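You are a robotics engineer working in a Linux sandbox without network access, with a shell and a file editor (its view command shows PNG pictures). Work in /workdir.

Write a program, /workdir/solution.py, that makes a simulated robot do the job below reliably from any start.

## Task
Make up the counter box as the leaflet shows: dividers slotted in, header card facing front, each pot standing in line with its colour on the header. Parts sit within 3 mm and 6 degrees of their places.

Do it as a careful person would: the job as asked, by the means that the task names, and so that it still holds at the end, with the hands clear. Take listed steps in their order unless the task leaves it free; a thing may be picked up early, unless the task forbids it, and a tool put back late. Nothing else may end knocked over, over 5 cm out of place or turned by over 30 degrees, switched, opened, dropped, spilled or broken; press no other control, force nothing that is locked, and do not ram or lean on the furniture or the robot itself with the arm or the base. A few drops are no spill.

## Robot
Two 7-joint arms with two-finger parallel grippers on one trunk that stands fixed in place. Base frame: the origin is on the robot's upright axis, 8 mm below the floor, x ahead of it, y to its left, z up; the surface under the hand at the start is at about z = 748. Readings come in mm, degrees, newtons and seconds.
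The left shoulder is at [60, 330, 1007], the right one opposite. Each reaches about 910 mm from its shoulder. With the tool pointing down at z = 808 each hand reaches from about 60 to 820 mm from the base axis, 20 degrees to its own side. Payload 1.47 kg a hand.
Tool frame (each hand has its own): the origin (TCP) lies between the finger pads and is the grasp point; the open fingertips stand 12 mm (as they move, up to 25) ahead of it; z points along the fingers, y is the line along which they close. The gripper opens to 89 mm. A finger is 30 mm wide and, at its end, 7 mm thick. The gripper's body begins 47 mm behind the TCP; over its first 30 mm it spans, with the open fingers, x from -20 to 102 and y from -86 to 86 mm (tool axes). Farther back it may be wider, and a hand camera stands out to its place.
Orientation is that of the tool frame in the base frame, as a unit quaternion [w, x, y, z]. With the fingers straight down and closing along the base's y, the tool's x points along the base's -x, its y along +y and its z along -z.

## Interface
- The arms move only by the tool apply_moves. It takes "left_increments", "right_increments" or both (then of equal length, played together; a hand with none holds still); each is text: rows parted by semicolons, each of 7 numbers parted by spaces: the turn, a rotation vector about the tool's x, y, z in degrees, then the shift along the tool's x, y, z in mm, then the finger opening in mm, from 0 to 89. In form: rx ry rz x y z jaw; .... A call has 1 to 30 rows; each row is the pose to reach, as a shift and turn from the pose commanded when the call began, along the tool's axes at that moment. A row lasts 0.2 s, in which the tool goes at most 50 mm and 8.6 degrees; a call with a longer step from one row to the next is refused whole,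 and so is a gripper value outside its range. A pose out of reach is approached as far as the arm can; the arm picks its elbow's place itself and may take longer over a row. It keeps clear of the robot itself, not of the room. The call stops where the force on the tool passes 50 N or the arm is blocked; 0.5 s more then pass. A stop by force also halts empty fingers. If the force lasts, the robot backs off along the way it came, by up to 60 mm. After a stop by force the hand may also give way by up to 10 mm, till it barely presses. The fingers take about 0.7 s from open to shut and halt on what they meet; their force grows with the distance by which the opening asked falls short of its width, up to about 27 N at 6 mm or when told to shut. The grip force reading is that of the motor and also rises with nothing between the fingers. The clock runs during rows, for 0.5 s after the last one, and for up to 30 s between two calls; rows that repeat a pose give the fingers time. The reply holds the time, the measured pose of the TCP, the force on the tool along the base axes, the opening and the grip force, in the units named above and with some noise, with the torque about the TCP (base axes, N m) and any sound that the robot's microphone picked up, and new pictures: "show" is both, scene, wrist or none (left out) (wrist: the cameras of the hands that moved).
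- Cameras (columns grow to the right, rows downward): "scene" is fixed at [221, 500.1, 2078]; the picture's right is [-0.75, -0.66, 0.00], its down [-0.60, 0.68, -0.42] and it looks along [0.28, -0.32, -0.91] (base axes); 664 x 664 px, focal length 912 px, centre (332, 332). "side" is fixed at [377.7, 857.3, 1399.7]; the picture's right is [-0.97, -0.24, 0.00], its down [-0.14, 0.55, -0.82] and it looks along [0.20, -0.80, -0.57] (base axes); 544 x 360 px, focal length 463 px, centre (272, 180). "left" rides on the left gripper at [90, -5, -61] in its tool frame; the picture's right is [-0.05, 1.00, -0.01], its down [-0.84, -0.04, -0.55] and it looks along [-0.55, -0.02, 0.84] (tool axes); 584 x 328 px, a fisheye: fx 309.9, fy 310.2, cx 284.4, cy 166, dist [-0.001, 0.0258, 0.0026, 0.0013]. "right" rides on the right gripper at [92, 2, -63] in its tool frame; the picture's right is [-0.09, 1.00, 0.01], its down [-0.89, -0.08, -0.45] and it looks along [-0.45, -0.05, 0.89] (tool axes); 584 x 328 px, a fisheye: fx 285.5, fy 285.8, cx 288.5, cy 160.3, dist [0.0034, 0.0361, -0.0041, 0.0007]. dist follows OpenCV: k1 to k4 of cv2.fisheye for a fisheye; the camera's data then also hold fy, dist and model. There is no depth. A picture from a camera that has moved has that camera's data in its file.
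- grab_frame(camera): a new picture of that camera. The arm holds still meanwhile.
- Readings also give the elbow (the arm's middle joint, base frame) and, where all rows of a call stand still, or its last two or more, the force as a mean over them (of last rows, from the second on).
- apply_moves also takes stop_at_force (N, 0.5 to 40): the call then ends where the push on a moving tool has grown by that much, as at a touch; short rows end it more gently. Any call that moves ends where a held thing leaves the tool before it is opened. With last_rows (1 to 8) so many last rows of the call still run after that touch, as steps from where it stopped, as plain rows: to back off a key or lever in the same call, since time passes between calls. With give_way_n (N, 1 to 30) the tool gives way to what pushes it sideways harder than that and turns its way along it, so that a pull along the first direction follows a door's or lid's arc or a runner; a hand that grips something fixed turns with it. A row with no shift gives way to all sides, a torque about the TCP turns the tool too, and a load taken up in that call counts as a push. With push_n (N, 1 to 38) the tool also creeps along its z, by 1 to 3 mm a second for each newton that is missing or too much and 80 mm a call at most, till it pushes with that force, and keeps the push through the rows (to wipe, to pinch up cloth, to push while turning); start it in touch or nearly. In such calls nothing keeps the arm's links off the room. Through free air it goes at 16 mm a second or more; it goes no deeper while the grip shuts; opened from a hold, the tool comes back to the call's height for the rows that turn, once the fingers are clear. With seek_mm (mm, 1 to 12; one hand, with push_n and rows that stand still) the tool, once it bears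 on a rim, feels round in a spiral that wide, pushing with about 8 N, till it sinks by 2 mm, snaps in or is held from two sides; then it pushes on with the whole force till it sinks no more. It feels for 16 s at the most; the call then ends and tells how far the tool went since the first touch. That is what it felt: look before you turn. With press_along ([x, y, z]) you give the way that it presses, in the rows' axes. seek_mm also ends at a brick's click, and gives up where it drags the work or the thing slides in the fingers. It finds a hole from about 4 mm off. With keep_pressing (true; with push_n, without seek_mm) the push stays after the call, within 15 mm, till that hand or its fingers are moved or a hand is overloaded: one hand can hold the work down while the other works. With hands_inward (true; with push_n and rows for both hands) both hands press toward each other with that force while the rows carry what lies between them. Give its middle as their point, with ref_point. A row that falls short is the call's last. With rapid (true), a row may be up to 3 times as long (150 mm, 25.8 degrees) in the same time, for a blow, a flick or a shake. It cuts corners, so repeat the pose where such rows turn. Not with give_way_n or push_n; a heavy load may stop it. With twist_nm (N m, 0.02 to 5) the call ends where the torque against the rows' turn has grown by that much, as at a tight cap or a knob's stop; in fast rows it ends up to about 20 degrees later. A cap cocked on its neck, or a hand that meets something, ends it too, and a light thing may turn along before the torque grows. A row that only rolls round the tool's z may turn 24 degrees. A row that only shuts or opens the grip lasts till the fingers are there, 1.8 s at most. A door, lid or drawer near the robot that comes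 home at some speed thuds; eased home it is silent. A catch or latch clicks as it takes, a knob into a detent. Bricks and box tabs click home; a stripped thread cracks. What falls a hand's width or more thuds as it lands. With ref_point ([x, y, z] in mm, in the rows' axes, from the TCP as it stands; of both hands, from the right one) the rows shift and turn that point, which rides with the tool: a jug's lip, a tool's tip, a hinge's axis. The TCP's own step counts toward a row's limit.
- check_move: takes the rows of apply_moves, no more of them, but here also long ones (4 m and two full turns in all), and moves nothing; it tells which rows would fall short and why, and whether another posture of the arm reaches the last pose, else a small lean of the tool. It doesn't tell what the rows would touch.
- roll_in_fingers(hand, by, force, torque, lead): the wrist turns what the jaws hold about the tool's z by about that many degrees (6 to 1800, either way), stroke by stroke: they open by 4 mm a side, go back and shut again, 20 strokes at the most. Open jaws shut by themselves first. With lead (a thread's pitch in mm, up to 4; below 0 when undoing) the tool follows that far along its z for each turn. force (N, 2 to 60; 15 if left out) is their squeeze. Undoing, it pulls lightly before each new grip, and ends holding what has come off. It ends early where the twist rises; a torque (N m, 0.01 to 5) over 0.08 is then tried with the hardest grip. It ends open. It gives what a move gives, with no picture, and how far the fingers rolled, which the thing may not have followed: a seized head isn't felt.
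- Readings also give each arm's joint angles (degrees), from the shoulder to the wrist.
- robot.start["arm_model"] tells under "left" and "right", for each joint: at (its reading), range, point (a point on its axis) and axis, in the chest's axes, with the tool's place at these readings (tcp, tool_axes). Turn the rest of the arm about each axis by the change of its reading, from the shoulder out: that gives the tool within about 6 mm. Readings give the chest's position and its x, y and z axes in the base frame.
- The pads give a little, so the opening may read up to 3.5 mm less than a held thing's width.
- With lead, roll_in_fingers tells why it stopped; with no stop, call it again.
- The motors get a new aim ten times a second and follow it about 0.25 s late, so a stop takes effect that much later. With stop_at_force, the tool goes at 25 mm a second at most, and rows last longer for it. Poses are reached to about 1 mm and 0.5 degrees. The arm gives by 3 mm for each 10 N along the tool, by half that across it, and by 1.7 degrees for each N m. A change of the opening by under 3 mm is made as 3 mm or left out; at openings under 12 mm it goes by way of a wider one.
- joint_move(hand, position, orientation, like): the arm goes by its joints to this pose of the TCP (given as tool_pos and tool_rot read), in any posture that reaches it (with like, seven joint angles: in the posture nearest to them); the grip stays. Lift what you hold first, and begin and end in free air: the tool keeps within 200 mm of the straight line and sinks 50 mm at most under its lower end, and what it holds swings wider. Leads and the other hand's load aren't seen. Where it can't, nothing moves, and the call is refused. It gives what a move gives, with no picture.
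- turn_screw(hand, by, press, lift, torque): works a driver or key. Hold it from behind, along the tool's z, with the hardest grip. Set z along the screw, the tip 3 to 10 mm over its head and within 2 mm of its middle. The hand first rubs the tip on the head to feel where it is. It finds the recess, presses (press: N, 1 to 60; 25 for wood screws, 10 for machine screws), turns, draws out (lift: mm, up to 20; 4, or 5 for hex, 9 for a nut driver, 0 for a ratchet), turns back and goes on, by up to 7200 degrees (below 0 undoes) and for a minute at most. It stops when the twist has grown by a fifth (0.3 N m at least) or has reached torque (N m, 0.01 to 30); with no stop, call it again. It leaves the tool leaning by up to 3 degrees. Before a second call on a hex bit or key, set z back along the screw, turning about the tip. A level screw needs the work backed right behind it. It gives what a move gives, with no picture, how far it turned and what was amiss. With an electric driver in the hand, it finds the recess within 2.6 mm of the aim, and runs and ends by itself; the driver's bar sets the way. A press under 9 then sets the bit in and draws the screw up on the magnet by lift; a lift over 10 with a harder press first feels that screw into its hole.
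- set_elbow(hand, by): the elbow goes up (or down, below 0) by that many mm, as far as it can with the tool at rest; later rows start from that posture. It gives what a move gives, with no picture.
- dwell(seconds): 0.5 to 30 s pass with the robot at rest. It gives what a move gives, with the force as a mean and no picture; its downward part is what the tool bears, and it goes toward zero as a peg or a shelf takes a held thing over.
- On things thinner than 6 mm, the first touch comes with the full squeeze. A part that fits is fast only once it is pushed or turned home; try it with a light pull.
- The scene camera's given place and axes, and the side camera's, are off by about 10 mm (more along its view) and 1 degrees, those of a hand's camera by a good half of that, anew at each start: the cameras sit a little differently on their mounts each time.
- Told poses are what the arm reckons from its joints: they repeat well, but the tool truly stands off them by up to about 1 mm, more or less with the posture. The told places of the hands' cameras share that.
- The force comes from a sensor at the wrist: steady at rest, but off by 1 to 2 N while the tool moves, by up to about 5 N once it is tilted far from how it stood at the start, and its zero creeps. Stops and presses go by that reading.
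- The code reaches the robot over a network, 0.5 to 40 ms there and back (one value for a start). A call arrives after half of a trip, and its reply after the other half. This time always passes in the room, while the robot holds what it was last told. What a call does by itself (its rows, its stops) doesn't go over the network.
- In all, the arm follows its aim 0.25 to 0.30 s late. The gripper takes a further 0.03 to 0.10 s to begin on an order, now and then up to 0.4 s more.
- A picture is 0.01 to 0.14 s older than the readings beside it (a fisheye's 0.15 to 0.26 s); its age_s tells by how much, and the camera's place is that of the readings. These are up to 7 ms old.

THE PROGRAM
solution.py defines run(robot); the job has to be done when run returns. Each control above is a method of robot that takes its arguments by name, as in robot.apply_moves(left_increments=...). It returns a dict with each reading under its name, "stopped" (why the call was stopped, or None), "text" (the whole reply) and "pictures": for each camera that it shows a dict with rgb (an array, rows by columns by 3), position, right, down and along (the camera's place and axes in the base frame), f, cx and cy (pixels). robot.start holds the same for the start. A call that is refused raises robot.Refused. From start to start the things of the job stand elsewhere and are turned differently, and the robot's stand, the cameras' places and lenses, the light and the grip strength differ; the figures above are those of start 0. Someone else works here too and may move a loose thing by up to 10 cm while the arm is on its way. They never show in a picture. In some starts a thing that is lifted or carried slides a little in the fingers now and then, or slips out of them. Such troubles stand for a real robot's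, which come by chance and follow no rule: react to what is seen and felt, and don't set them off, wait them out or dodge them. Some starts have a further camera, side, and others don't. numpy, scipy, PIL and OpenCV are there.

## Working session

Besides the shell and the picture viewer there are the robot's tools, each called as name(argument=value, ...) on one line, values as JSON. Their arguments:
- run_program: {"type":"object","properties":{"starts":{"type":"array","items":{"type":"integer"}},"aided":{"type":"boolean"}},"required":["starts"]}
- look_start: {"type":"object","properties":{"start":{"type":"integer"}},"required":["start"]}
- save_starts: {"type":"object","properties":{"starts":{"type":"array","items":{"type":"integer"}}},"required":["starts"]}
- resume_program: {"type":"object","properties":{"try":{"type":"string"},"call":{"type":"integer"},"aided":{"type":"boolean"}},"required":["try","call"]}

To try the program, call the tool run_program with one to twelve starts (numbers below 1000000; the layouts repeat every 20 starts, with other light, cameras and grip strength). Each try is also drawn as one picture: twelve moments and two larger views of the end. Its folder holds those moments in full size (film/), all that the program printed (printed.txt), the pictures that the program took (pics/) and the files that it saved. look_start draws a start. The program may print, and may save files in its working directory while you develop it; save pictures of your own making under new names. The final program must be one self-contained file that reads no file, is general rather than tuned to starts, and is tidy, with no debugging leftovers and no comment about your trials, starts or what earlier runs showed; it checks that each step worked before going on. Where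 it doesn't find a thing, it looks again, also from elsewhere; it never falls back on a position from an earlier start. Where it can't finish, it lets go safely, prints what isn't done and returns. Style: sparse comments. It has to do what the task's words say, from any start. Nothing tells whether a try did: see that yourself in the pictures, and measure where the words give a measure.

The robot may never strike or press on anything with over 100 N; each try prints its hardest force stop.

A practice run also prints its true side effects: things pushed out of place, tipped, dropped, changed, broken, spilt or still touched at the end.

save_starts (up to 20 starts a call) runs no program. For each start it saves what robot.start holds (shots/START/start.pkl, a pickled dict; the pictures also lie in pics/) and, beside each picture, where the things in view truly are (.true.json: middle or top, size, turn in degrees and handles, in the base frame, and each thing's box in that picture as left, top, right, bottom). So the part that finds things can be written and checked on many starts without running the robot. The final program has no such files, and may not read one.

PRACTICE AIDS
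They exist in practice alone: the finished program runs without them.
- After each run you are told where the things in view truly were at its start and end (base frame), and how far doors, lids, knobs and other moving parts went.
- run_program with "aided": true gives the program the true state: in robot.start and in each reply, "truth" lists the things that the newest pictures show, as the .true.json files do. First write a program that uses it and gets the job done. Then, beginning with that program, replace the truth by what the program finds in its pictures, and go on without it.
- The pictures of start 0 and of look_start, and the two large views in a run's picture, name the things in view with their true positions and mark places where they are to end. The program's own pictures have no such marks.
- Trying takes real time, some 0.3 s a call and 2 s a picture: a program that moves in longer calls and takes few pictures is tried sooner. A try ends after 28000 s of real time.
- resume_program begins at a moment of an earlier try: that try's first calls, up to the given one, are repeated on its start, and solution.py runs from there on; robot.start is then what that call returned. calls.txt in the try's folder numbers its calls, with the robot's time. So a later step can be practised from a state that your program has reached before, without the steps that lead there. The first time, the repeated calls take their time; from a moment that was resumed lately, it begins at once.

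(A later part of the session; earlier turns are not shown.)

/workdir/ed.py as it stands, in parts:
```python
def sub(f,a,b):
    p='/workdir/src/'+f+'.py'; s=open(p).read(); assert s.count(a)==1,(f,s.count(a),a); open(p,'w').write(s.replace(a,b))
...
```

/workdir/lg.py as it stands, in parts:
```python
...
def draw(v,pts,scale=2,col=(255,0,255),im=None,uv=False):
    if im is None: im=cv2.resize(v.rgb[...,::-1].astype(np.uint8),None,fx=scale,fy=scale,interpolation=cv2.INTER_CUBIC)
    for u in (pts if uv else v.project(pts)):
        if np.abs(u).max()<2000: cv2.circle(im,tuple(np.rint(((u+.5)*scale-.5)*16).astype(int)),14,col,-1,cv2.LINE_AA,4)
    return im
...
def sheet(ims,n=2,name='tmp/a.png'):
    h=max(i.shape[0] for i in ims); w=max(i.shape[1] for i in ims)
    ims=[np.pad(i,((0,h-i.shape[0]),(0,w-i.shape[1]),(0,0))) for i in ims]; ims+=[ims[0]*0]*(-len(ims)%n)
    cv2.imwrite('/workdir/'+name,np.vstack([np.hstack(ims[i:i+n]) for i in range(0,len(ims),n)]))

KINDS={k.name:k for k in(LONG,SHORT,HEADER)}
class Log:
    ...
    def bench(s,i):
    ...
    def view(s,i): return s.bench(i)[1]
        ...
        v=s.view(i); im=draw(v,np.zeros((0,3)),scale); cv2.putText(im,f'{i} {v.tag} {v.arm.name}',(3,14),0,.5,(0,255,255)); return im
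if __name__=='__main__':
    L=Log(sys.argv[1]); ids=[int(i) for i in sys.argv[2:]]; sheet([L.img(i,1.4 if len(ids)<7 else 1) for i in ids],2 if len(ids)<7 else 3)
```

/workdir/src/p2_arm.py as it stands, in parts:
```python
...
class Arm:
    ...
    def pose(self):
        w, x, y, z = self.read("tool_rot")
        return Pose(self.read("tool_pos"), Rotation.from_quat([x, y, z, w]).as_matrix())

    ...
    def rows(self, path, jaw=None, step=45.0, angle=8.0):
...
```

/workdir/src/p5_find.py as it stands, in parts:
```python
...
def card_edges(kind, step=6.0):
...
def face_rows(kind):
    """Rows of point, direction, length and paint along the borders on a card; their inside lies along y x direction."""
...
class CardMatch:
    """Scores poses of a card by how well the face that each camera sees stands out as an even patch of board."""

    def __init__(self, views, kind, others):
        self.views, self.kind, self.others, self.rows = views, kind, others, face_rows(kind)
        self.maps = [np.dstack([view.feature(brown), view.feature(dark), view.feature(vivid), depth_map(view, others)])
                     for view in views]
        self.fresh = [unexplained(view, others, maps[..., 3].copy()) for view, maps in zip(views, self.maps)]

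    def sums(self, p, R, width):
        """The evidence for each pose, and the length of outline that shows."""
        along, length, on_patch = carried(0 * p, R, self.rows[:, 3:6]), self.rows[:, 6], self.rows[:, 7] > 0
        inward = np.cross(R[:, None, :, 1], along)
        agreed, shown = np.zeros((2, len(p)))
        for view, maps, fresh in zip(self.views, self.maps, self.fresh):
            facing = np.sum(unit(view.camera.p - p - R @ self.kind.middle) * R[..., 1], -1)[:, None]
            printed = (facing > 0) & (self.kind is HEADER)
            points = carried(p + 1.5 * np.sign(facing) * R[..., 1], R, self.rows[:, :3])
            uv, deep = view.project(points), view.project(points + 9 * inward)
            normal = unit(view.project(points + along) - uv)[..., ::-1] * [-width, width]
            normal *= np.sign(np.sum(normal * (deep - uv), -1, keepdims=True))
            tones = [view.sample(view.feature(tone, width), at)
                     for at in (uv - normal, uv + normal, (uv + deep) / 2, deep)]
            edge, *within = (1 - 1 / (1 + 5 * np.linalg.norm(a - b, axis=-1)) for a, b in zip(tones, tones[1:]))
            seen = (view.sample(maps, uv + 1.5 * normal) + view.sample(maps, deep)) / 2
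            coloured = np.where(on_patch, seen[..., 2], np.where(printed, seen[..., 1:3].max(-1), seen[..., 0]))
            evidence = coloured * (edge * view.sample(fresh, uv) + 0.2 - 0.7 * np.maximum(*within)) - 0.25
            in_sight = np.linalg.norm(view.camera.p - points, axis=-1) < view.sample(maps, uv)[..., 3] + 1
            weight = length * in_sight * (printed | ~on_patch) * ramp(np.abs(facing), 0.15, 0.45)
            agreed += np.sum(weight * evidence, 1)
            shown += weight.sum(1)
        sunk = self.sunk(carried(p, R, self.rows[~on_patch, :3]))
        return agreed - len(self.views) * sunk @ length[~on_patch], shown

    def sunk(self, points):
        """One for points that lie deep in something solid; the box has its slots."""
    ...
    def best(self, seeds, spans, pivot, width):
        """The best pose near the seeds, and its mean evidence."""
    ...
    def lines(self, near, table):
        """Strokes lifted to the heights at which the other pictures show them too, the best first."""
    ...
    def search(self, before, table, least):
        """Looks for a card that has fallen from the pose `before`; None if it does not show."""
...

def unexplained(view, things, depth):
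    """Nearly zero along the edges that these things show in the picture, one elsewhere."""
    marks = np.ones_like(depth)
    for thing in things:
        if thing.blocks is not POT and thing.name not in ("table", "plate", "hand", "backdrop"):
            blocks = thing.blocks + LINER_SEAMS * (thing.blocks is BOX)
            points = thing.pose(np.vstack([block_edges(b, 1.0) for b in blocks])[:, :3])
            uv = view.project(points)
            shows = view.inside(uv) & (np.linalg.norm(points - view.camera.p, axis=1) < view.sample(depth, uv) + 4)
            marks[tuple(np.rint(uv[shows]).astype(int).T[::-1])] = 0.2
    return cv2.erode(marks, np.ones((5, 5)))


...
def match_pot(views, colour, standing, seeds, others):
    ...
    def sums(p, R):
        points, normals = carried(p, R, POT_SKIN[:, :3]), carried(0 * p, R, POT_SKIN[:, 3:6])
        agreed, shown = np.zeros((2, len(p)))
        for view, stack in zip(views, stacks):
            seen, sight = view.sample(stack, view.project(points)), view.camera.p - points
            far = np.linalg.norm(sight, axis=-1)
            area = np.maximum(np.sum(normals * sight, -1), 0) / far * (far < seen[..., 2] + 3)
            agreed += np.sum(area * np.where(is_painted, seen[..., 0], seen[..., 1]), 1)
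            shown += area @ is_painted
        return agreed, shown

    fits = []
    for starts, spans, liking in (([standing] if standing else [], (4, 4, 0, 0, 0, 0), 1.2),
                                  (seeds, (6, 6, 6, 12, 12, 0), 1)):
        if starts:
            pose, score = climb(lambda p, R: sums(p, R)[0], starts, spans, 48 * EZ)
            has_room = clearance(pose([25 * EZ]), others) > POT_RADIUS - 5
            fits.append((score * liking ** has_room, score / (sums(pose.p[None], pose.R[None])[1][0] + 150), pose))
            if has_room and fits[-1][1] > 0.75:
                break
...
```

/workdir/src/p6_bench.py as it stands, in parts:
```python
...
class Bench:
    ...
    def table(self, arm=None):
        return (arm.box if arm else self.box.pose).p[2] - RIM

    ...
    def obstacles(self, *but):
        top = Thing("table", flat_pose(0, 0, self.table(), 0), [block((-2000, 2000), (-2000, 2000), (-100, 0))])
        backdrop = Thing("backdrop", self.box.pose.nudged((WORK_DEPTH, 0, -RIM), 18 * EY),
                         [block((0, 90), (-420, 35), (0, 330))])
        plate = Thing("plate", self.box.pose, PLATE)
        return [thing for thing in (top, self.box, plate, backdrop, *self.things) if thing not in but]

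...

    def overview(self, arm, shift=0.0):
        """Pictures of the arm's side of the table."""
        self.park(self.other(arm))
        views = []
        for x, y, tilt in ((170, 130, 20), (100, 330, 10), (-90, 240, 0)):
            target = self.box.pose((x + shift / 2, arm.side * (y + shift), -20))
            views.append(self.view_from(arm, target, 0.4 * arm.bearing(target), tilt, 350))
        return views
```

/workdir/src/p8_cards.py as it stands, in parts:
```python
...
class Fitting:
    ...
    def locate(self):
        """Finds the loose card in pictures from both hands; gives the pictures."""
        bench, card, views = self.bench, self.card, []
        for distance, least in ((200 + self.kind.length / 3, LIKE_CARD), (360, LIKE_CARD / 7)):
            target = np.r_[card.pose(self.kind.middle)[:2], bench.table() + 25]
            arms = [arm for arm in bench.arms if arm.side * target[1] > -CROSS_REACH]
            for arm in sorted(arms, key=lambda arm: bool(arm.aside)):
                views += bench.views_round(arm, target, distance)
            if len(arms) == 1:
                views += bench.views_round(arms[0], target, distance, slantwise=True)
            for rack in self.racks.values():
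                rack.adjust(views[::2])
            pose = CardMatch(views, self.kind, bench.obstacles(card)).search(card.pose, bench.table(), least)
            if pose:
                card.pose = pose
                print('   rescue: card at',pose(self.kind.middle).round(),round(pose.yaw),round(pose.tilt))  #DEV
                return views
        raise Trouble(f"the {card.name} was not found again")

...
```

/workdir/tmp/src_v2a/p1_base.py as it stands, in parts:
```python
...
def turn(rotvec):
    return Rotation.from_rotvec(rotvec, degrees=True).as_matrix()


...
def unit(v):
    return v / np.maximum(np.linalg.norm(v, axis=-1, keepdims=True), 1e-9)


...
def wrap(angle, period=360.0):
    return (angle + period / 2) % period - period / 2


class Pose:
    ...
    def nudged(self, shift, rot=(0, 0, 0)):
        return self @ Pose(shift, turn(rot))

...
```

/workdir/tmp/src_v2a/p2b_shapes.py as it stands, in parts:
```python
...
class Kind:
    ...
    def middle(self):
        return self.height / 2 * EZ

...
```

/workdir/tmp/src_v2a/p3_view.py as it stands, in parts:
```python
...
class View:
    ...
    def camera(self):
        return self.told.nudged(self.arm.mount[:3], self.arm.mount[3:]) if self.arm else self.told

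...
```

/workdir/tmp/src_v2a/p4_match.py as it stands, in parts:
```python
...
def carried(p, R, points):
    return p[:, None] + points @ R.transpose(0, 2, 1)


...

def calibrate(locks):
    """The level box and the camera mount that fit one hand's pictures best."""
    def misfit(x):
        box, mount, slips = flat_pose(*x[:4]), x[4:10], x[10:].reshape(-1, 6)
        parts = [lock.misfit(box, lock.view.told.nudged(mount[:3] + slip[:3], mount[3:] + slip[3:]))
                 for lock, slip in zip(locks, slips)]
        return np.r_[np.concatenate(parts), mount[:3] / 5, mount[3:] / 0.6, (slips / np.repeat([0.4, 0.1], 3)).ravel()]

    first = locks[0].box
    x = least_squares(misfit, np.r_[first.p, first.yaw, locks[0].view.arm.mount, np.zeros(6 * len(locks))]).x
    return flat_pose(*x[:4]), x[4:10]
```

```bash
cd /workdir && python - <<'E'
from ed import *
sub('p5_find','''    def __init__(self, views, kind, others):
        self.views, self.kind, self.others, self.rows = views, kind, others, face_rows(kind)
''','''    def __init__(self, views, kind, others, earlier=None):
        self.views, self.kind, self.others, self.earlier = views, kind, others, earlier
        self.rows = face_rows(kind)
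''')
sub('p5_find','''        sunk = self.sunk(carried(p, R, self.rows[~on_patch, :3]))
        return agreed - len(self.views) * sunk @ length[~on_patch], shown
''','''        return agreed, shown

    def sums(self, p, R, width):
        """As `evidence`, less what showed before the card fell and what would be inside other things."""
        (agreed, shown), outline = self.evidence(p, R, width), self.rows[self.rows[:, 7] == 0]
        if self.earlier:
            old, old_shown = self.earlier.evidence(p, R, width)
            agreed -= shown * np.maximum(old + STALE * old_shown, 0) / (old_shown + self.kind.length)
        return agreed - len(self.views) * self.sunk(carried(p, R, outline[:, :3])) @ outline[:, 6], shown
''')
sub('p5_find','''    def sums(self, p, R, width):
        """The evidence for each''','''    def evidence(self, p, R, width):
        """The evidence for each''')
E
grep -n "LIKE_CARD" src/p5_find.py src/p4_match.py; sed -i 's/^LIKE_CARD = \(.*\)$/LIKE_CARD = \1\nSTALE = 0.0/' src/p5_find.py; grep -n "STALE" src/*.py
cat > t46.py <<'E'
"""card searches of the logged rescues, against the truth: t46 mode part nparts [runs]"""
from lg import *
import re,io,contextlib,exp
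def cases(pats):
  for d in sorted(f for p in pats for f in glob.glob(f'runs/{p}/out.txt')):
    run=d.split('/')[1]; pics=[]; fresh=False
    for l in open(d):
        m=re.match(r'\s+pic (\d+) (\w+)',l)
        if m: pics.append((int(m.group(1)),m.group(2)))
        if l.startswith('TROUBLE') and ('drop' in l or 'slipped' in l): fresh=True
        m=re.match(r'\s+card (\w+ \w+) ',l)
        if m and fresh:
            fresh=False
            if all(t=='views_round' for _,t in pics[-6:]): yield run,KINDS[m.group(1)],[i for i,_ in pics[-6:]],[i for i,t in pics[:16] if t in('calibrate','overview')]
def setup(run,k,ids,old):
    L=Log(run); b=L.bench(ids[0])[0]; V=[L.view(i) for i in ids]
    T=list({tuple(np.round(np.array(t['centre'])/8)):t for v in V[-1:]+V for t in v.truth if t['name']==k.name}.values()); C=[t for t in b.things if t.kind is k]
    D=np.array([[np.linalg.norm(c.pose(k.middle)-t['centre'])+abs(wrap(c.pose.tilt-t['tilt'],180)) for t in T] for c in C]); i,j=linear_sum_assignment(np.minimum(D,30)); n=np.argmax(D[i,j])
    return L,b,V,C[i[n]],T[j[n]]
if __name__=='__main__':
  mode,part,n=sys.argv[1],int(sys.argv[2]),int(sys.argv[3])
  for run,k,ids,old in list(cases(sys.argv[4:] or ['02[235679]_*']))[part::n]:
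    try: L,b,V,card,T=setup(run,k,ids,old)
    except Exception as e: print(run,'skip',repr(e)[:50]); continue
    s=io.StringIO(); t0=time.time(); E=None
    if mode!='none':
        exp.STALE=float(mode); O=L.bench(old[-1]+1)[0].obstacles(); tg=card.pose(k.middle)
        E=CardMatch(facing_views([L.view(i) for i in old],np.r_[tg[:2],b.table()+25]),k,O)
    with contextlib.redirect_stdout(s): P=CardMatch(V,k,b.obstacles(card),E).search(card.pose,b.table(),-1)
    e=np.linalg.norm(P(k.middle)-T['centre']); sc=[float(l.split()[-1]) for l in s.getvalue().splitlines() if 'card' in l]
    print(run,ids[0],k.name[:5],'OK ' if e<5 else 'BAD',round(e),round(P.tilt),T['tilt'],max(sc),sc,'%.0f s'%(time.time()-t0),flush=True)
E
python - <<'E'
from ed import *
sub('p5_find','''def unexplained(''','''def facing_views(views, point, count=6):
    """The pictures that have the point nearest to their middle."""
    return sorted(views, key=lambda view: -unit(point - view.camera.p) @ view.camera.R[:, 2])[:count]


def unexplained(''')
E
export OMP_NUM_THREADS=1 OPENBLAS_NUM_THREADS=1; (python t46.py none 0 1 029_start164 & python t46.py 0 0 1 029_start164; wait); python -c "
import t46;print(len(list(t46.cases(['02[235679]_*']))))"
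```

```text
src/p5_find.py:86:LIKE_CARD = 0.07
src/p5_find.py:87:STALE = 0.0
src/p5_find.py:129:            agreed -= shown * np.maximum(old + STALE * old_shown, 0) / (old_shown + self.kind.length)
029_start164 30 long  BAD 137 10 12 0.08 [0.06, 0.08, 0.08, 0.06] 10 s
029_start164 30 long  BAD 131 10 12 0.07 [0.06, 0.07, 0.03, 0.07] 16 s
71
```

```bash
cd /workdir && cat > t47.py <<'E'
from t46 import *
run,k,ids,old=list(cases([sys.argv[1]]))[int(sys.argv[2])]
L,b,V,card,T=setup(run,k,ids,old); O=L.bench(old[-1]+1)[0].obstacles(); tg=card.pose(k.middle)
OV=facing_views([L.view(i) for i in old],np.r_[tg[:2],b.table()+25]); E=CardMatch(OV,k,O); M=CardMatch(V,k,b.obstacles(card))
P=M.search(card.pose,b.table(),-1)
seeds=[Pose(T['centre'],turn(T['yaw']*EZ)@turn(s*T['tilt']*EX)).nudged(-k.middle) for s in(-1,1)]
Q,l=M.best(seeds,(2,.5,.5,2,.3,.3),k.middle,1.); print('true',Q(k.middle),l,'before',tg)
for name,X in(('found',P),('true',Q)):
    for m,vs in((M,V),(E,OV)):
        print(name,[tuple(int(x[0]) for x in CardMatch([v],k,m.others).evidence(X.p[None],X.R[None],1.)) for v in vs],'sunk',M.sunk(X(M.rows[:,:3]))@M.rows[:,6])
print([(b.box.pose.inv()((a+c)/2).round().tolist()) for a,c in M.lines(tg,b.table())])
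sheet([draw(v,Q(card_edges(k)[:,:3]),1,(0,255,0),draw(v,P(card_edges(k)[:,:3]),1)) for v in V],3)
E
python t47.py 029_start164 0
```

```text
      card long divider [570. -79. 776.] 8 0.06 0.06
      card long divider [567. -78. 768.] 10 0.08 0.08
      card long divider [566. -80. 768.] 9 0.08 0.08
      card long divider [ 565. -132.  771.] 11 0.06 0.06
      ways [-361.2 -394.1 -394.1 -361.2]
true [ 694.18 -127.86  756.28] 0.07601701062169794 before [ 685.4  -128.22  839.5 ]
found [(-14, 510), (-159, 593), (0, 0), (-18, 107), (-126, 497), (29, 428)] sunk 11.882956419808217
found [(0, 0), (0, 0), (-20, 208), (-16, 236), (-32, 384), (-24, 219)] sunk 11.882956419808217
true [(0, 0), (14, 63), (4, 112), (2, 46), (20, 63), (0, 0)] sunk 3.9477975436592927
true [(-46, 177), (-48, 185), (0, 0), (0, 0), (0, 0), (-12, 48)] sunk 3.9477975436592927
[[78.0, 31.0, -8.0], [90.0, 44.0, -35.0], [82.0, -62.0, -41.0], [78.0, 32.0, -11.0], [90.0, 81.0, -29.0], [-45.0, -32.0, -39.0], [89.0, 70.0, -32.0], [59.0, -53.0, 4.0], [82.0, 32.0, -20.0], [80.0, -78.0, -38.0], [59.0, -70.0, 6.0], [86.0, 87.0, -20.0], [-48.0, 34.0, -48.0], [71.0, -72.0, -23.0], [86.0, 88.0, -18.0], [90.0, 44.0, -33.0], [-46.0, -45.0, -36.0], [78.0, -22.0, -12.0], [73.0, -20.0, 1.0], [93.0, 101.0, -32.0], [70.0, -69.0, 21.0], [60.0, 71.0, 19.0], [-36.0, -61.0, -11.0], [-46.0, 73.0, -36.0], [84.0, -63.0, -45.0], [74.0, -81.0, -29.0], [76.0, -79.0, -32.0], [-48.0, -78.0, -44.0], [83.0, -34.0, -30.0], [193.0, -278.0, 27.0], [-49.0, -109.0, -8.0], [212.0, 200.0, 15.0], [73.0, -86.0, 10.0], [211.0, 199.0, 16.0], [-48.0, -103.0, -42.0], [142.0, -264.0, -8.0]]
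```

View /workdir/tmp/a.png

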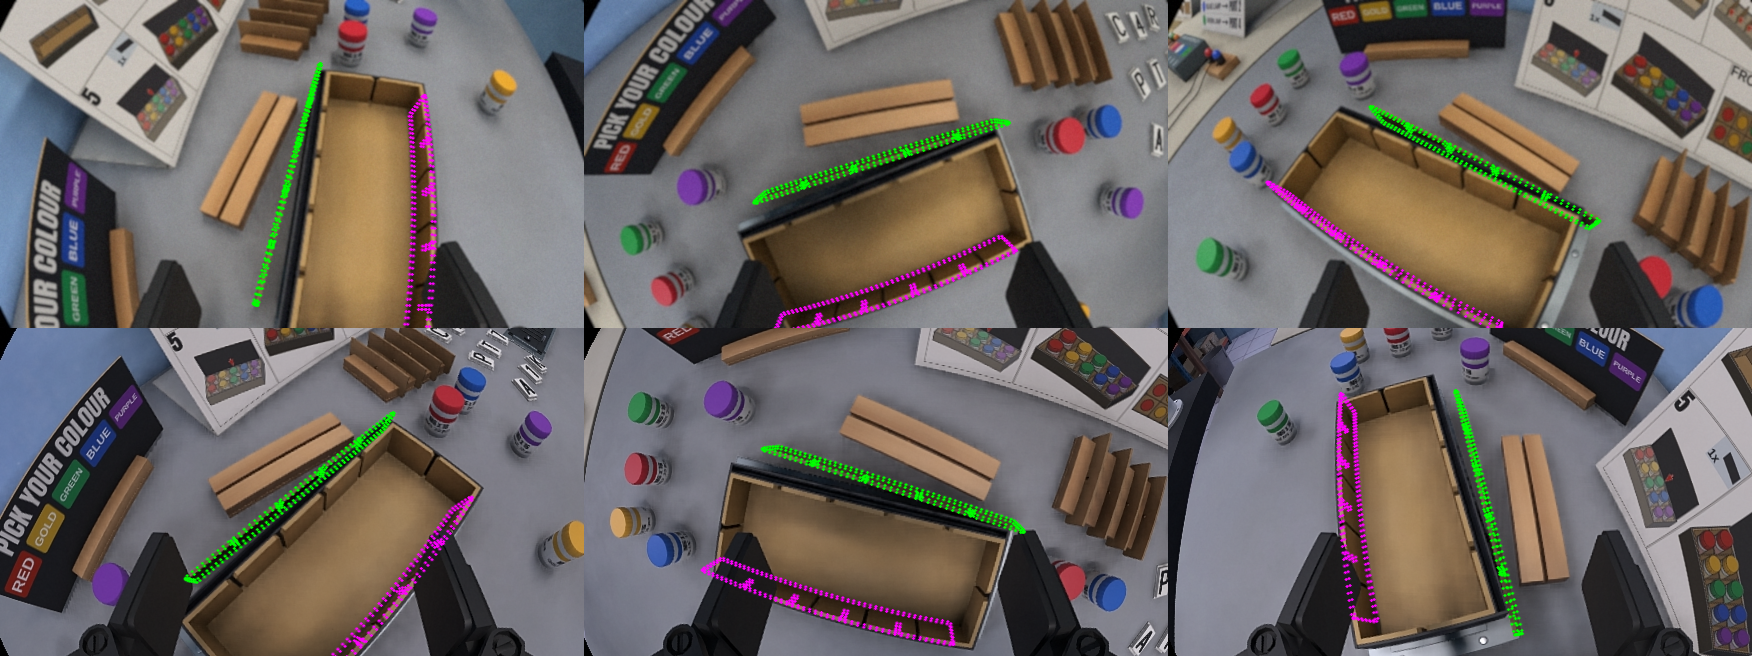

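```bash
cd /workdir && export OMP_NUM_THREADS=1 OPENBLAS_NUM_THREADS=1; (python t46.py none 0 2 > tmp/r_a0.txt & python t46.py none 1 2 > tmp/r_a1.txt; wait); cat tmp/r_a?.txt | sort > tmp/r_a.txt; grep -c "OK " tmp/r_a.txt; grep -v "OK " tmp/r_a.txt; grep "OK " tmp/r_a.txt | awk '{print $8}' | sort -n | head -20 | tr '\n' ' '
```

```text
66
023_start133 30 long  BAD 130 5 7 0.06 [0.06, 0.06, 0.04, 0.05] 10 s
025_start141 43 short BAD 33 98 0 0.01 [0.01, 0.01, 0.01, -0.02] 7 s
026_start154 35 short BAD 193 1 80 0.06 [0.06, -0.01, -0.0, -0.04] 6 s
027_start151 57 short BAD 316 151 90 0.02 [0.02, -0.11, -0.1] 5 s
029_start164 30 long  BAD 137 10 12 0.08 [0.06, 0.08, 0.08, 0.06] 8 s
0.02 0.09 0.1 0.1 0.11 0.11 0.12 0.12 0.12 0.13 0.13 0.13 0.14 0.14 0.14 0.14 0.15 0.15 0.15 0.15 
```

```bash
cd /workdir && wc -l src/* && cat src/p5_find.py
```

```text
      0 src/__pycache__
     97 src/p1_base.py
    219 src/p2_arm.py
    155 src/p2b_shapes.py
     98 src/p3_view.py
    303 src/p4_match.py
    429 src/p5_find.py
    242 src/p6_bench.py
    346 src/p7_plan.py
    383 src/p8_cards.py
    203 src/p9_pots.py
     83 src/pz_main.py
   2558 totalwc: src/__pycache__: Is a directory
```

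```bash
cd /workdir && cat src/p5_find.py
```

```text
# ---------------------------------------------------------------- cards

def strips(x, y):
    """Points of the strips x[0] <= |x| <= x[1], y[0] <= |y| <= y[1]."""
    return np.vstack([lattice(x, y, step=2.5) * signs for signs in itertools.product((-1, 1), repeat=2)])


def rack_layers(kind, slots):
    """What a rack with cards in these slots looks like, by height over the cards' lower edge."""
    x, y = kind.rack
    end = kind.length / 2
    cards = np.vstack([patch(end - 3, 0) + [0, slot] for slot in slots])
    beyond = np.vstack([strips((end + 6, end + 16), (0, 0)) + [0, slot] for slot in slots])
    if kind is HEADER:
        patches = np.vstack([patch(21, 0) + [k * PITCH, 0] for k in range(-2, 3)])
        return [(VIVID, 60, patches, 0.3), (VIVID, 83, patches, 0.3), (DARK, 22, cards, 0.2), (DARK, 48, cards, 0.2),
                (DARK, 35, beyond, -0.2), (VIVID, 48, cards, -0.2), (VIVID, 95, cards, -0.2)]
    return [(BROWN, 12, patch(x - 2, y - 2), 0.4), (BROWN, 20, cards, 0.3), (BROWN, 34, cards, 0.3),
            (BROWN, 20, beyond, -0.3), (BROWN, 12, strips((0, x), (y + 12, y + 22)), -0.3),
            (BROWN, 12, strips((x + 14, x + 26), (y, y + 12)), -0.2)]


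def card_edges(kind, step=6.0):
    edges = [block_edges(kind.block, step)]
    for x, side, face in itertools.product(kind.notches, (-1.8, 1.8), (-1.5, 1.5)):
        edges.append(segment(*((x + side, face, z) for z in kind.notched), step))
    for x in (-kind.length / 2, kind.length / 2):
        edges += [segment((x, -0.8, kind.height), (x, 0.8, kind.height), 0.5)]
    if kind is HEADER:
        for k in range(-2, 3):
            x = (k * PITCH - PATCH_WIDTH / 2, k * PITCH + PATCH_WIDTH / 2)
            edges += [segment((u, 1.5, PATCH_LOW + 4), (u, 1.5, PATCH_HIGH - 4), step) for u in x]
            edges += [segment((x[0] + 4, 1.5, z), (x[1] - 4, 1.5, z), 2 * step) for z in (PATCH_LOW, PATCH_HIGH)]
    return np.vstack(edges)


def rack_model(kind, slots):
    edges = [block_edges(b, 12) for b in ([rack_block(kind)] if slots else rack_bars(kind))]
    edges += [card_edges(kind, 12) + slot * np.eye(6)[1] for slot in slots]
    return np.vstack(edges), [rack_block(kind)] + [kind.block + slot * EY for slot in slots]


def find_rack(views, kind, slots, yaws, table, area, others):
    """The pose of a rack with its cards, or None."""
    pose, likeness = top_search([view.without(others) for view in views], rack_layers(kind, slots),
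                                yaws, table + RACK_FLOOR, area)
    if likeness < 0.45:
        return None
    edges, blocks = rack_model(kind, slots)
    views = sorted(views, key=lambda view: -len(visible_edges(view, pose, edges, blocks, others))
                   / np.linalg.norm(view.camera.p - pose.p))[:3]
    pose, sharpness = edge_search(views, pose, edges, blocks, (10, 8, 0, 0, 0, 5), others)
    print('      rack',kind.name,round(likeness,2),round(sharpness,2))  #DEV
    return pose if sharpness > 0.3 else None


def read_header(views, pose, others):
    """The colours of the header's patches, from left to right as the robot sees them."""
    votes = np.zeros((5, len(HUES)))
    for view, k in itertools.product(views, range(5)):
        points = pose(lattice((-20, 20), (1.5, 1.5), (PATCH_LOW + 3, PATCH_HIGH - 3), step=5) + (2 - k) * PITCH * EX)
        uv = view.project(points)
        uv = uv[view.clear(uv) & ~hidden(view, points, others)]
        if len(uv) and pose.inv()(view.camera.p)[1] > 60:
            votes[k] += [view.sample(view.feature(painted, colour), uv).sum() for colour in HUES]
    return [list(HUES)[k] for k in linear_sum_assignment(-votes)[1]]


def face_rows(kind):
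    """Rows of point, direction, length and paint along the borders on a card; their inside lies along y x direction."""
    def frame(x, z, step, paint):
        ring = [(x[0], 0, z[0]), (x[0], 0, z[1]), (x[1], 0, z[1]), (x[1], 0, z[0])]
        return [(a, b, step / (1 + (a[0] == b[0])), paint) for a, b in zip(ring, ring[1:] + ring[:1])]

    sides = frame((-kind.length / 2, kind.length / 2), (0, kind.height), kind.length / 14, 0)
    for x in kind.notches:
        sides += frame((x + 1.8, x - 1.8), kind.notched, 12, 0)[::2]
    for x in PITCH * np.arange(-2, 3) if kind is HEADER else ():
        sides += frame((x - PATCH_WIDTH / 2, x + PATCH_WIDTH / 2), (PATCH_LOW, PATCH_HIGH), 30, 1)
    return np.array([(*row, np.linalg.norm(np.subtract(a, b)) / len(segment(a, b, step)), paint)
                     for a, b, step, paint in sides for row in segment(a, b, step)])


LIKE_CARD = 0.07
STALE = 0.0


class CardMatch:
    """Scores poses of a card by how well the face that each camera sees stands out as an even patch of board."""

    def __init__(self, views, kind, others, earlier=None):
        self.views, self.kind, self.others, self.earlier = views, kind, others, earlier
        self.rows = face_rows(kind)
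        self.maps = [np.dstack([view.feature(brown), view.feature(dark), view.feature(vivid), depth_map(view, others)])
                     for view in views]
        self.fresh = [unexplained(view, others, maps[..., 3].copy()) for view, maps in zip(views, self.maps)]

    def evidence(self, p, R, width):
        """The evidence for each pose, and the length of outline that shows."""
        along, length, on_patch = carried(0 * p, R, self.rows[:, 3:6]), self.rows[:, 6], self.rows[:, 7] > 0
        inward = np.cross(R[:, None, :, 1], along)
        agreed, shown = np.zeros((2, len(p)))
        for view, maps, fresh in zip(self.views, self.maps, self.fresh):
            facing = np.sum(unit(view.camera.p - p - R @ self.kind.middle) * R[..., 1], -1)[:, None]
            printed = (facing > 0) & (self.kind is HEADER)
            points = carried(p + 1.5 * np.sign(facing) * R[..., 1], R, self.rows[:, :3])
            uv, deep = view.project(points), view.project(points + 9 * inward)
            normal = unit(view.project(points + along) - uv)[..., ::-1] * [-width, width]
            normal *= np.sign(np.sum(normal * (deep - uv), -1, keepdims=True))
            tones = [view.sample(view.feature(tone, width), at)
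                     for at in (uv - normal, uv + normal, (uv + deep) / 2, deep)]
            edge, *within = (1 - 1 / (1 + 5 * np.linalg.norm(a - b, axis=-1)) for a, b in zip(tones, tones[1:]))
            seen = (view.sample(maps, uv + 1.5 * normal) + view.sample(maps, deep)) / 2
            coloured = np.where(on_patch, seen[..., 2], np.where(printed, seen[..., 1:3].max(-1), seen[..., 0]))
            evidence = coloured * (edge * view.sample(fresh, uv) + 0.2 - 0.7 * np.maximum(*within)) - 0.25
            in_sight = np.linalg.norm(view.camera.p - points, axis=-1) < view.sample(maps, uv)[..., 3] + 1
            weight = length * in_sight * (printed | ~on_patch) * ramp(np.abs(facing), 0.15, 0.45)
            agreed += np.sum(weight * evidence, 1)
            shown += weight.sum(1)
        return agreed, shown

    def sums(self, p, R, width):
        """As `evidence`, less what showed before the card fell and what would be inside other things."""
        (agreed, shown), outline = self.evidence(p, R, width), self.rows[self.rows[:, 7] == 0]
        if self.earlier:
            old, old_shown = self.earlier.evidence(p, R, width)
            agreed -= shown * np.maximum(old + STALE * old_shown, 0) / (old_shown + self.kind.length)
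        return agreed - len(self.views) * self.sunk(carried(p, R, outline[:, :3])) @ outline[:, 6], shown

    def sunk(self, points):
        """One for points that lie deep in something solid; the box has its slots."""
        total = np.zeros(points.shape[:-1])
        for thing in self.others:
            if thing.name in ("table", "box", "rack", "backdrop"):
                local = thing.pose.inv()(points)
                depth = np.max([np.minimum(local - b[0], b[1] - local).min(-1) for b in thing.blocks], axis=0)
                if thing.blocks is BOX:
                    depth *= np.abs(local[..., [0, 0, 1, 1, 1, 1]] - (0, CHANNEL, *LONG.notches)).min(-1) > 2.5
                total += ramp(depth, 1.5, 4) * (1 if thing.blocks is BOX else 0.5)
        return total

    def best(self, seeds, spans, pivot, width):
        """The best pose near the seeds, and its mean evidence."""
        spans = np.array(spans, float)
        pose, _ = climb(lambda p, R: self.sums(p, R, width)[0], seeds, spans, pivot)
        pose, score = climb(lambda p, R: self.sums(p, R, 1.0)[0], [pose] * 3, spans / 3, pivot)
        whole = 2 * (self.kind.length + self.kind.height) * len(self.views)
        shown = self.sums(pose.p[None], pose.R[None], 1.0)[1][0]
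        return self.polish(pose, spans > 0), 2 * score / (shown + whole)

    def polish(self, pose, free):
        kind, edges = self.kind, card_edges(self.kind, self.kind.length / 28)
        seen = [(view, visible_edges(view, pose, edges, [kind.block], self.others)) for view in self.views]

        def sharpness(p, R):
            return sum((edge_strength(view, carried(p, R, rows[:, :3]), carried(0 * p, R, rows[:, 3:]), 1.0).sum(1)
                        for view, rows in seen if len(rows)), np.zeros(len(p)))

        spans = free * np.array([0.7, 0.7, 0.7, 1.5, 80 / kind.length, 80 / kind.length])
        return climb(sharpness, [pose], spans, kind.middle)[0]

    def in_fingers(self, guess, pinch, scale, spans=(3, 0, 2, 0, 1.5, 0)):
        """The pose of a card that may have slid in its own plane, and its mean evidence."""
        seeds = [guess.nudged(pinch + (x, 0, z), angle * EY).nudged(-pinch) for x, z, angle in itertools.product(
            *(lattice((-span * scale, span * scale), step=step)[:, 0] for span, step in ((7, 7), (8, 4), (9, 3))))]
        p, R = np.array([seed.p for seed in seeds]), np.array([seed.R for seed in seeds])
        pose, likeness = self.best([seeds[k] for k in np.argsort(-self.sums(p, R, 2.5)[0])[:80]], spans, pinch, 1.5)
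        d=guess.inv()@pose; print('      measure',scale,round(likeness,2),d(pinch)-pinch,rotvec(d.R))  #DEV
        return pose, likeness

    def strokes(self, view, maps, fresh, near):
        """The longest straight borders of board in a picture that no known thing accounts for, as pairs of pixels."""
        image = np.clip(100 * view.feature(tone, 1.0) - 300, 0, 255)
        found = [cv2.createLineSegmentDetector().detect(np.uint8(image[..., k]))[0] for k in (0, 2)]
        ends = np.vstack([np.zeros((1, 2, 2))] + [lines.reshape(-1, 2, 2) for lines in found if lines is not None])
        run = ends[:, 1:] - ends[:, :1]
        uv, normal = ends[:, :1] + np.linspace(0.1, 0.9, 9)[:, None] * run, unit(run)[..., ::-1] * [-3, 3]
        shades = 2 if self.kind is HEADER else 1
        board = np.maximum(*(view.sample(maps, uv + s * normal)[..., :shades].max(-1) for s in (-1, 1)))
        miss = np.linalg.norm(np.cross(view.rays(uv), near - view.camera.p), axis=-1)
        worth = np.mean(board * view.sample(fresh, uv) * view.clear(uv) * (miss < self.kind.length / 2 + 130), 1)
        order = np.argsort(-worth ** 2 * np.linalg.norm(run[:, 0], axis=1))[:20]
        return ends[order[worth[order] > 0.15]]

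    def lines(self, near, table):
        """Strokes lifted to the heights at which the other pictures show them too, the best first."""
        heights, steps, lines = table + lattice((0, 132), (0, 132), step=3), np.linspace(0.05, 0.95, 7)[:, None], []
        for view, maps, fresh in zip(self.views, self.maps, self.fresh):
            for stroke in self.strokes(view, maps, fresh, near):
                a, b = (view.on_level(stroke[k], heights[:, k:k + 1]) for k in (0, 1))
                length = np.linalg.norm(b - a, axis=1)
                fits = (18 < length) & (length < self.kind.length + 6) & (np.abs(b - a)[:, 2] < 0.8 * length)
                if fits.any():
                    a, b, length = a[fits, None], b[fits, None], length[fits]
                    points = a + steps * (b - a)
                    support = sum((edge_strength(other, points, unit(b - a), 1.5)
                                   * other.sample(marks * other.free, other.project(points))).mean(1)
                                  for other, marks in zip(self.views, self.fresh) if other is not view)
                    k = support.argmax()
                    lines.append((support[k] * length[k] ** 0.3, a[k, 0], b[k, 0]))
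        kept = []
        for _, a, b in sorted(lines, key=lambda line: -line[0]):
            new = all(np.linalg.norm(np.cross([a - c, b - c], unit(d - c)), axis=1).max() > 4 for c, d in kept)
            close = np.linalg.norm(((a + b) / 2 - near)[:2]) < self.kind.length / 2 + 160
            if new and close and clearance([(a + b) / 2], self.others) > -3:
                kept.append((a, b))
        return kept[:36]

    def right_way_round(self, pose, before):
        """Notches and print tell how the card lies; where they do not, it has turned as little as may be."""
        middle = self.kind.middle
        ways = [pose.nudged(middle, 180 * axis).nudged(-middle) for axis in (0 * EX, EX, EY, EZ)]
        agreed, _ = self.sums(np.array([way.p for way in ways]), np.array([way.R for way in ways]), 1.0)
        print('      ways',agreed.round(1))  #DEV
        turned = np.array([way.gap(before)[1] - 90 * way.R[:, 0] @ before.R[:, 0] for way in ways])
        return ways[np.argmax(agreed - turned / 200)]

    def hinged(self, edge, shifts, count):
        """The best poses that have a long edge on the x axis of `edge`, shifted by one of `shifts`."""
        turns = edge.R @ turn(np.arange(0, 360, 10)[:, None] * EX)
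        p, R = np.repeat(edge(shifts), len(turns), axis=0), np.tile(turns, (len(shifts), 1, 1))
        if self.kind is HEADER:
            p = np.r_[p, p, p + HEADER.height * R[..., 2], p + HEADER.height * R[..., 2]]
            R = np.concatenate([R @ turn(180 * axis) for axis in (0 * EZ, EZ, EX, EY)])
        return [Pose(p[k], R[k]) for k in np.argsort(-self.sums(p, R, 2.5)[0])[:count]]

    def doubt(self, pose, before):
        """A fallen card rests on something, and not far from where it fell."""
        kind = self.kind
        far = np.linalg.norm((pose(kind.middle) - before(kind.middle))[:2]) - kind.height - kind.length / 10
        return 0.2 * ramp(far, 70, 270) + 0.05 * ramp(clearance(pose(skin([kind.block], 8)), self.others), 3, 10)

    def search(self, before, table, least):
        """Looks for a card that has fallen from the pose `before`; None if it does not show."""
        kind, fits = self.kind, []
        spans = (5, 2, 2, 5, 300 / kind.length, 300 / kind.length)
        below = [flat_pose(*before.p[:2], table + z, before.yaw) for z in (1, RACK_FLOOR, RACK_HEIGHT, RIM)]
        seeds = [pose for edge in below for pose in self.hinged(edge, np.arange(-24, 25, 4)[:, None] * EY, 4)]
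        lines = self.lines(before(kind.middle), table)
        for first in range(0, max(len(lines), 1), 9):
            for a, b in lines[first:first + 9]:
                x, y = unit(b - a), unit(np.cross(EZ, b - a))
                spare = max(0.0, kind.length - np.linalg.norm(b - a)) / 2
                seeds += self.hinged(Pose((a + b) / 2, np.column_stack([x, y, np.cross(x, y)])),
                                     lattice((-spare, spare), step=6 + kind.length / 25) * EX, 3)
            pose, likeness = self.best(seeds, spans, kind.middle, 2.0)
            fits.append((pose, likeness - self.doubt(pose, before)))
            print('      card',kind.name,fits[-1][0](kind.middle).round(),round(fits[-1][0].tilt),round(likeness,2),round(fits[-1][1],2))  #DEV
            if fits[-1][1] > 0.16:
                break
            seeds = []
        pose, likeness = max(fits, key=lambda fit: fit[1])
        return self.right_way_round(pose, before) if likeness > least else None


def facing_views(views, point, count=6):
    """The pictures that have the point nearest to their middle."""
    return sorted(views, key=lambda view: -unit(point - view.camera.p) @ view.camera.R[:, 2])[:count]


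def unexplained(view, things, depth):
    """Nearly zero along the edges that these things show in the picture, one elsewhere."""
    marks = np.ones_like(depth)
    for thing in things:
        if thing.blocks is not POT and thing.name not in ("table", "plate", "hand", "backdrop"):
            blocks = thing.blocks + LINER_SEAMS * (thing.blocks is BOX)
            points = thing.pose(np.vstack([block_edges(b, 1.0) for b in blocks])[:, :3])
            uv = view.project(points)
            shows = view.inside(uv) & (np.linalg.norm(points - view.camera.p, axis=1) < view.sample(depth, uv) + 4)
            marks[tuple(np.rint(uv[shows]).astype(int).T[::-1])] = 0.2
    return cv2.erode(marks, np.ones((5, 5)))


# ---------------------------------------------------------------- pots

def circle(count):
    angles = np.linspace(0, 2 * np.pi, count, endpoint=False)
    return np.column_stack([np.cos(angles), np.sin(angles), np.zeros(count)])


def pot_edges(view, pose):
    """The borders of lid and stripe that face the camera, each running with the colour on its right."""
    eye, out = pose.inv()(view.camera.p), circle(40)
    rows = []
    for radius, z, side, least in ((18.45, 57.2, -1, 0), (18.45, 46.3, 1, 0),
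                                   (17.8, 36.5, -1, 0.3), (17.8, 30.7, 1, 0.3)):
        points = radius * out + z * EZ
        keep = np.sum(unit(eye - points) * out, 1) > least
        if not rows and eye[2] > z:
            keep, side = ~keep, 1
        rows.append(np.hstack([points, side * np.cross(out, EZ)])[keep])
    return np.vstack(rows)


def fit_pot(view, guess, colour, spans, others=()):
    """Lays lid and stripe on the picture, shifted by up to `spans`; None if no pot is there."""
    feature = (tint, colour)
    start, _ = edge_search([view], guess, pot_edges(view, guess), [], (*spans, 0, 0, 0), others, feature, 0.6)
    rows = visible_edges(view, start, pot_edges(view, start), [], others)
    if len(rows) < 12:
        return None
    found, normals, ok = trace(view, view.feature(*feature), start(rows[:, :3]), rows[:, 3:] @ start.R.T, None, 3)

    def misfit(shift):
        return np.sum((view.project(guess(rows[ok, :3] + shift)) - found[ok]) * normals[ok], 1)

    limit = np.array(spans) + 0.01
    shift = least_squares(lambda x: np.r_[misfit(x), x / limit], np.clip(guess.inv()(start.p), -limit, limit),
                          bounds=(-limit, limit), loss="cauchy").x
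    lid = guess(np.vstack([r * circle(12) for r in (7, 15)]) + shift + POT_HEIGHT * EZ)
    uv = view.project(lid)
    uv = uv[view.clear(uv) & ~hidden(view, lid, others)]
    filled = len(uv) > 6 and np.mean((view.sample(hue_off(view, HUES[colour]), uv) < 20)
                                     & (view.sample(view.sat, uv) > 0.2)) > 0.6
    return guess.nudged(shift) if filled and (np.abs(misfit(shift)) < 2).sum() > max(9, len(rows) / 2) else None


def pot_skin():
    """Rows of point, outward normal times area, and whether the pot is painted there."""
    rows = []
    for z, count, height, paint in ((55, 14, 5.5, 1), (49, 13, 5.5, 1), (41.5, 12, 9, 0), (33.6, 17, 6, 1),
                                    (22, 8, 7, 0), (6, 9, 7, 0)):
        rows += [(*(18.2 * out + z * EZ), *(out * height * 114 / count), paint) for out in circle(count)]
    for z, radius, count, area in ((57.5, 5, 4, 45), (57.5, 11, 9, 40), (57.5, 16, 14, 36), (0, 12, 8, -70)):
        rows += [(*(radius * out + z * EZ), *(area * EZ), z > 0) for out in circle(count)]
    return np.array(rows)


POT_SKIN = pot_skin()
ALL_WAYS = [turn(137.5 * k * EZ) @ turn(np.degrees(np.arccos(c)) * EY) for k, c in enumerate(np.linspace(1, -1, 90))]


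def discs(views, feature, heights, surround, least, table, area):
    """Where the views agree on a pot-sized blob of this feature, the likeliest first."""
    disc = np.vstack([r * circle(3 * r)[:, :2] for r in (4, 9, 13, 16)])
    ring = np.vstack([r * circle(2 * r)[:, :2] for r in (23, 26)])
    peaks = []
    for z in heights:
        places, (scores,) = top_scores(views, [(feature, z, disc, 1.0), (feature, z, ring, surround)], [0], table, area)
        while scores.max() > least:
            place = places[np.unravel_index(scores.argmax(), scores.shape)]
            peaks.append((scores.max(), *place, table + z))
            scores[np.linalg.norm(places - place, axis=-1) < 34] = 0
    peaks.sort(reverse=True)
    return [np.array([x, y, z]) for _, x, y, z in peaks if np.hypot(*([x, abs(y)] - SHOULDER)) < REACH][:14]


def lid_places(views, colour, table, area):
    yield from discs(views, (painted, colour), [POT_HEIGHT + 3], -0.7, 0.4, table, area)
    yield from discs(views, (painted, colour), [25, 45, 75, 95, 120], -0.7, 0.12, table, area)


def match_pot(views, colour, standing, seeds, others):
    """The pose in which a pot explains the pictures best, and how well; `standing` wins a close call."""
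    stacks = []
    for view in views:
        depth = depth_map(view, others)
        paint = np.maximum(view.feature(painted, colour), view.feature(brown) * (depth > 2000) * (colour == "gold"))
        stacks.append(np.dstack([2 * paint - 1, view.feature(pale) - 1, depth]))
    is_painted = POT_SKIN[:, 6] > 0

    def sums(p, R):
        points, normals = carried(p, R, POT_SKIN[:, :3]), carried(0 * p, R, POT_SKIN[:, 3:6])
        agreed, shown = np.zeros((2, len(p)))
        for view, stack in zip(views, stacks):
            seen, sight = view.sample(stack, view.project(points)), view.camera.p - points
            far = np.linalg.norm(sight, axis=-1)
            area = np.maximum(np.sum(normals * sight, -1), 0) / far * (far < seen[..., 2] + 3)
            agreed += np.sum(area * np.where(is_painted, seen[..., 0], seen[..., 1]), 1)
            shown += area @ is_painted
        return agreed, shown

    fits = []
    for starts, spans, liking in (([standing] if standing else [], (4, 4, 0, 0, 0, 0), 1.2),
                                  (seeds, (6, 6, 6, 12, 12, 0), 1)):
        if starts:
            pose, score = climb(lambda p, R: sums(p, R)[0], starts, spans, 48 * EZ)
            has_room = clearance(pose([25 * EZ]), others) > POT_RADIUS - 5
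            fits.append((score * liking ** has_room, score / (sums(pose.p[None], pose.R[None])[1][0] + 150), pose))
            if has_room and fits[-1][1] > 0.75:
                break
    _, likeness, pose = max(fits, key=lambda fit: fit[0])
    print('      match',colour,len(views),[(round(f[0]),round(float(f[1]),2)) for f in fits],pose(29*EZ).round(),round(np.degrees(np.arccos(pose.R[2,2])))) if len(fits)>1 or likeness<.75 else None  #DEV
    return pose, likeness


def best_views(views, point, others, count=4):
    seeing = [view for view in views
              if view.clear(view.project(point + 12 * circle(4))).all() and not hidden(view, point[None], others)[0]]
    return sorted(seeing, key=lambda view: np.linalg.norm(view.camera.p - point))[:count]


def ground(box, point):
    """The point on the table, or on the floor of the box, below `point`."""
    inside = np.all(np.abs(box.inv()(point)[:2]) < LINER_IN)
    return np.r_[point[:2], box.p[2] - (DEPTH if inside else RIM)]


def find_pots(views, colour, box, area, others):
    """The two pots of one colour, standing or not, as far as they are seen."""
    found, spent, table = {}, [], box.p[2] - RIM
    masked = [view.without([thing for thing in others if thing.kind is HEADER]) for view in views]
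    for lid in lid_places(masked, colour, table, area):
        near, known = best_views(views, lid, others), [*others, *found]
        if near and clearance(lid[None], known + spent) > 3:
            seeds = [Pose(lid - R @ (48 * EZ), R) for R in ALL_WAYS] if len(near) > 1 else []
            pose, likeness = match_pot(near, colour, Pose(ground(box, lid)), seeds, known)
            core = pose([15 * EZ, 43 * EZ])
            if likeness > 0.5 and min(clearance(core, known), core[:, 2].min() - table) > 6:
                found[Thing(f"{colour} pot", pose, POT, colour)] = likeness
            else:
                spent.append(Thing("no pot", Pose(lid), [block(*[(-20, 20)] * 3)]))
        if sum(likeness > 0.72 for likeness in found.values()) == 2:
            break
    return sorted(found, key=found.get)[-2:]


def fit_upturned(views, top, box, others):
    """The pose of a pot that stands on its lid with its pale bottom near `top`; None if there is none."""
    pose = Pose(ground(box, top) + POT_HEIGHT * EZ, turn(180 * EX))
    near, out = best_views(views, pose.p, others), circle(30)
    if len(near) < 2 or clearance(pose([20 * EZ]), others) < 10:
        return None
    pose, sharpness = edge_search(near, pose, np.hstack([17.6 * out, np.cross(EZ, out)]), [], (9, 9, 0, 0, 0, 0),
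                                  others, (whiteness,), 0.6)
    print('      upturned',pose.p.round(),round(sharpness,2))  #DEV
    return pose if sharpness > 0.31 else None
```

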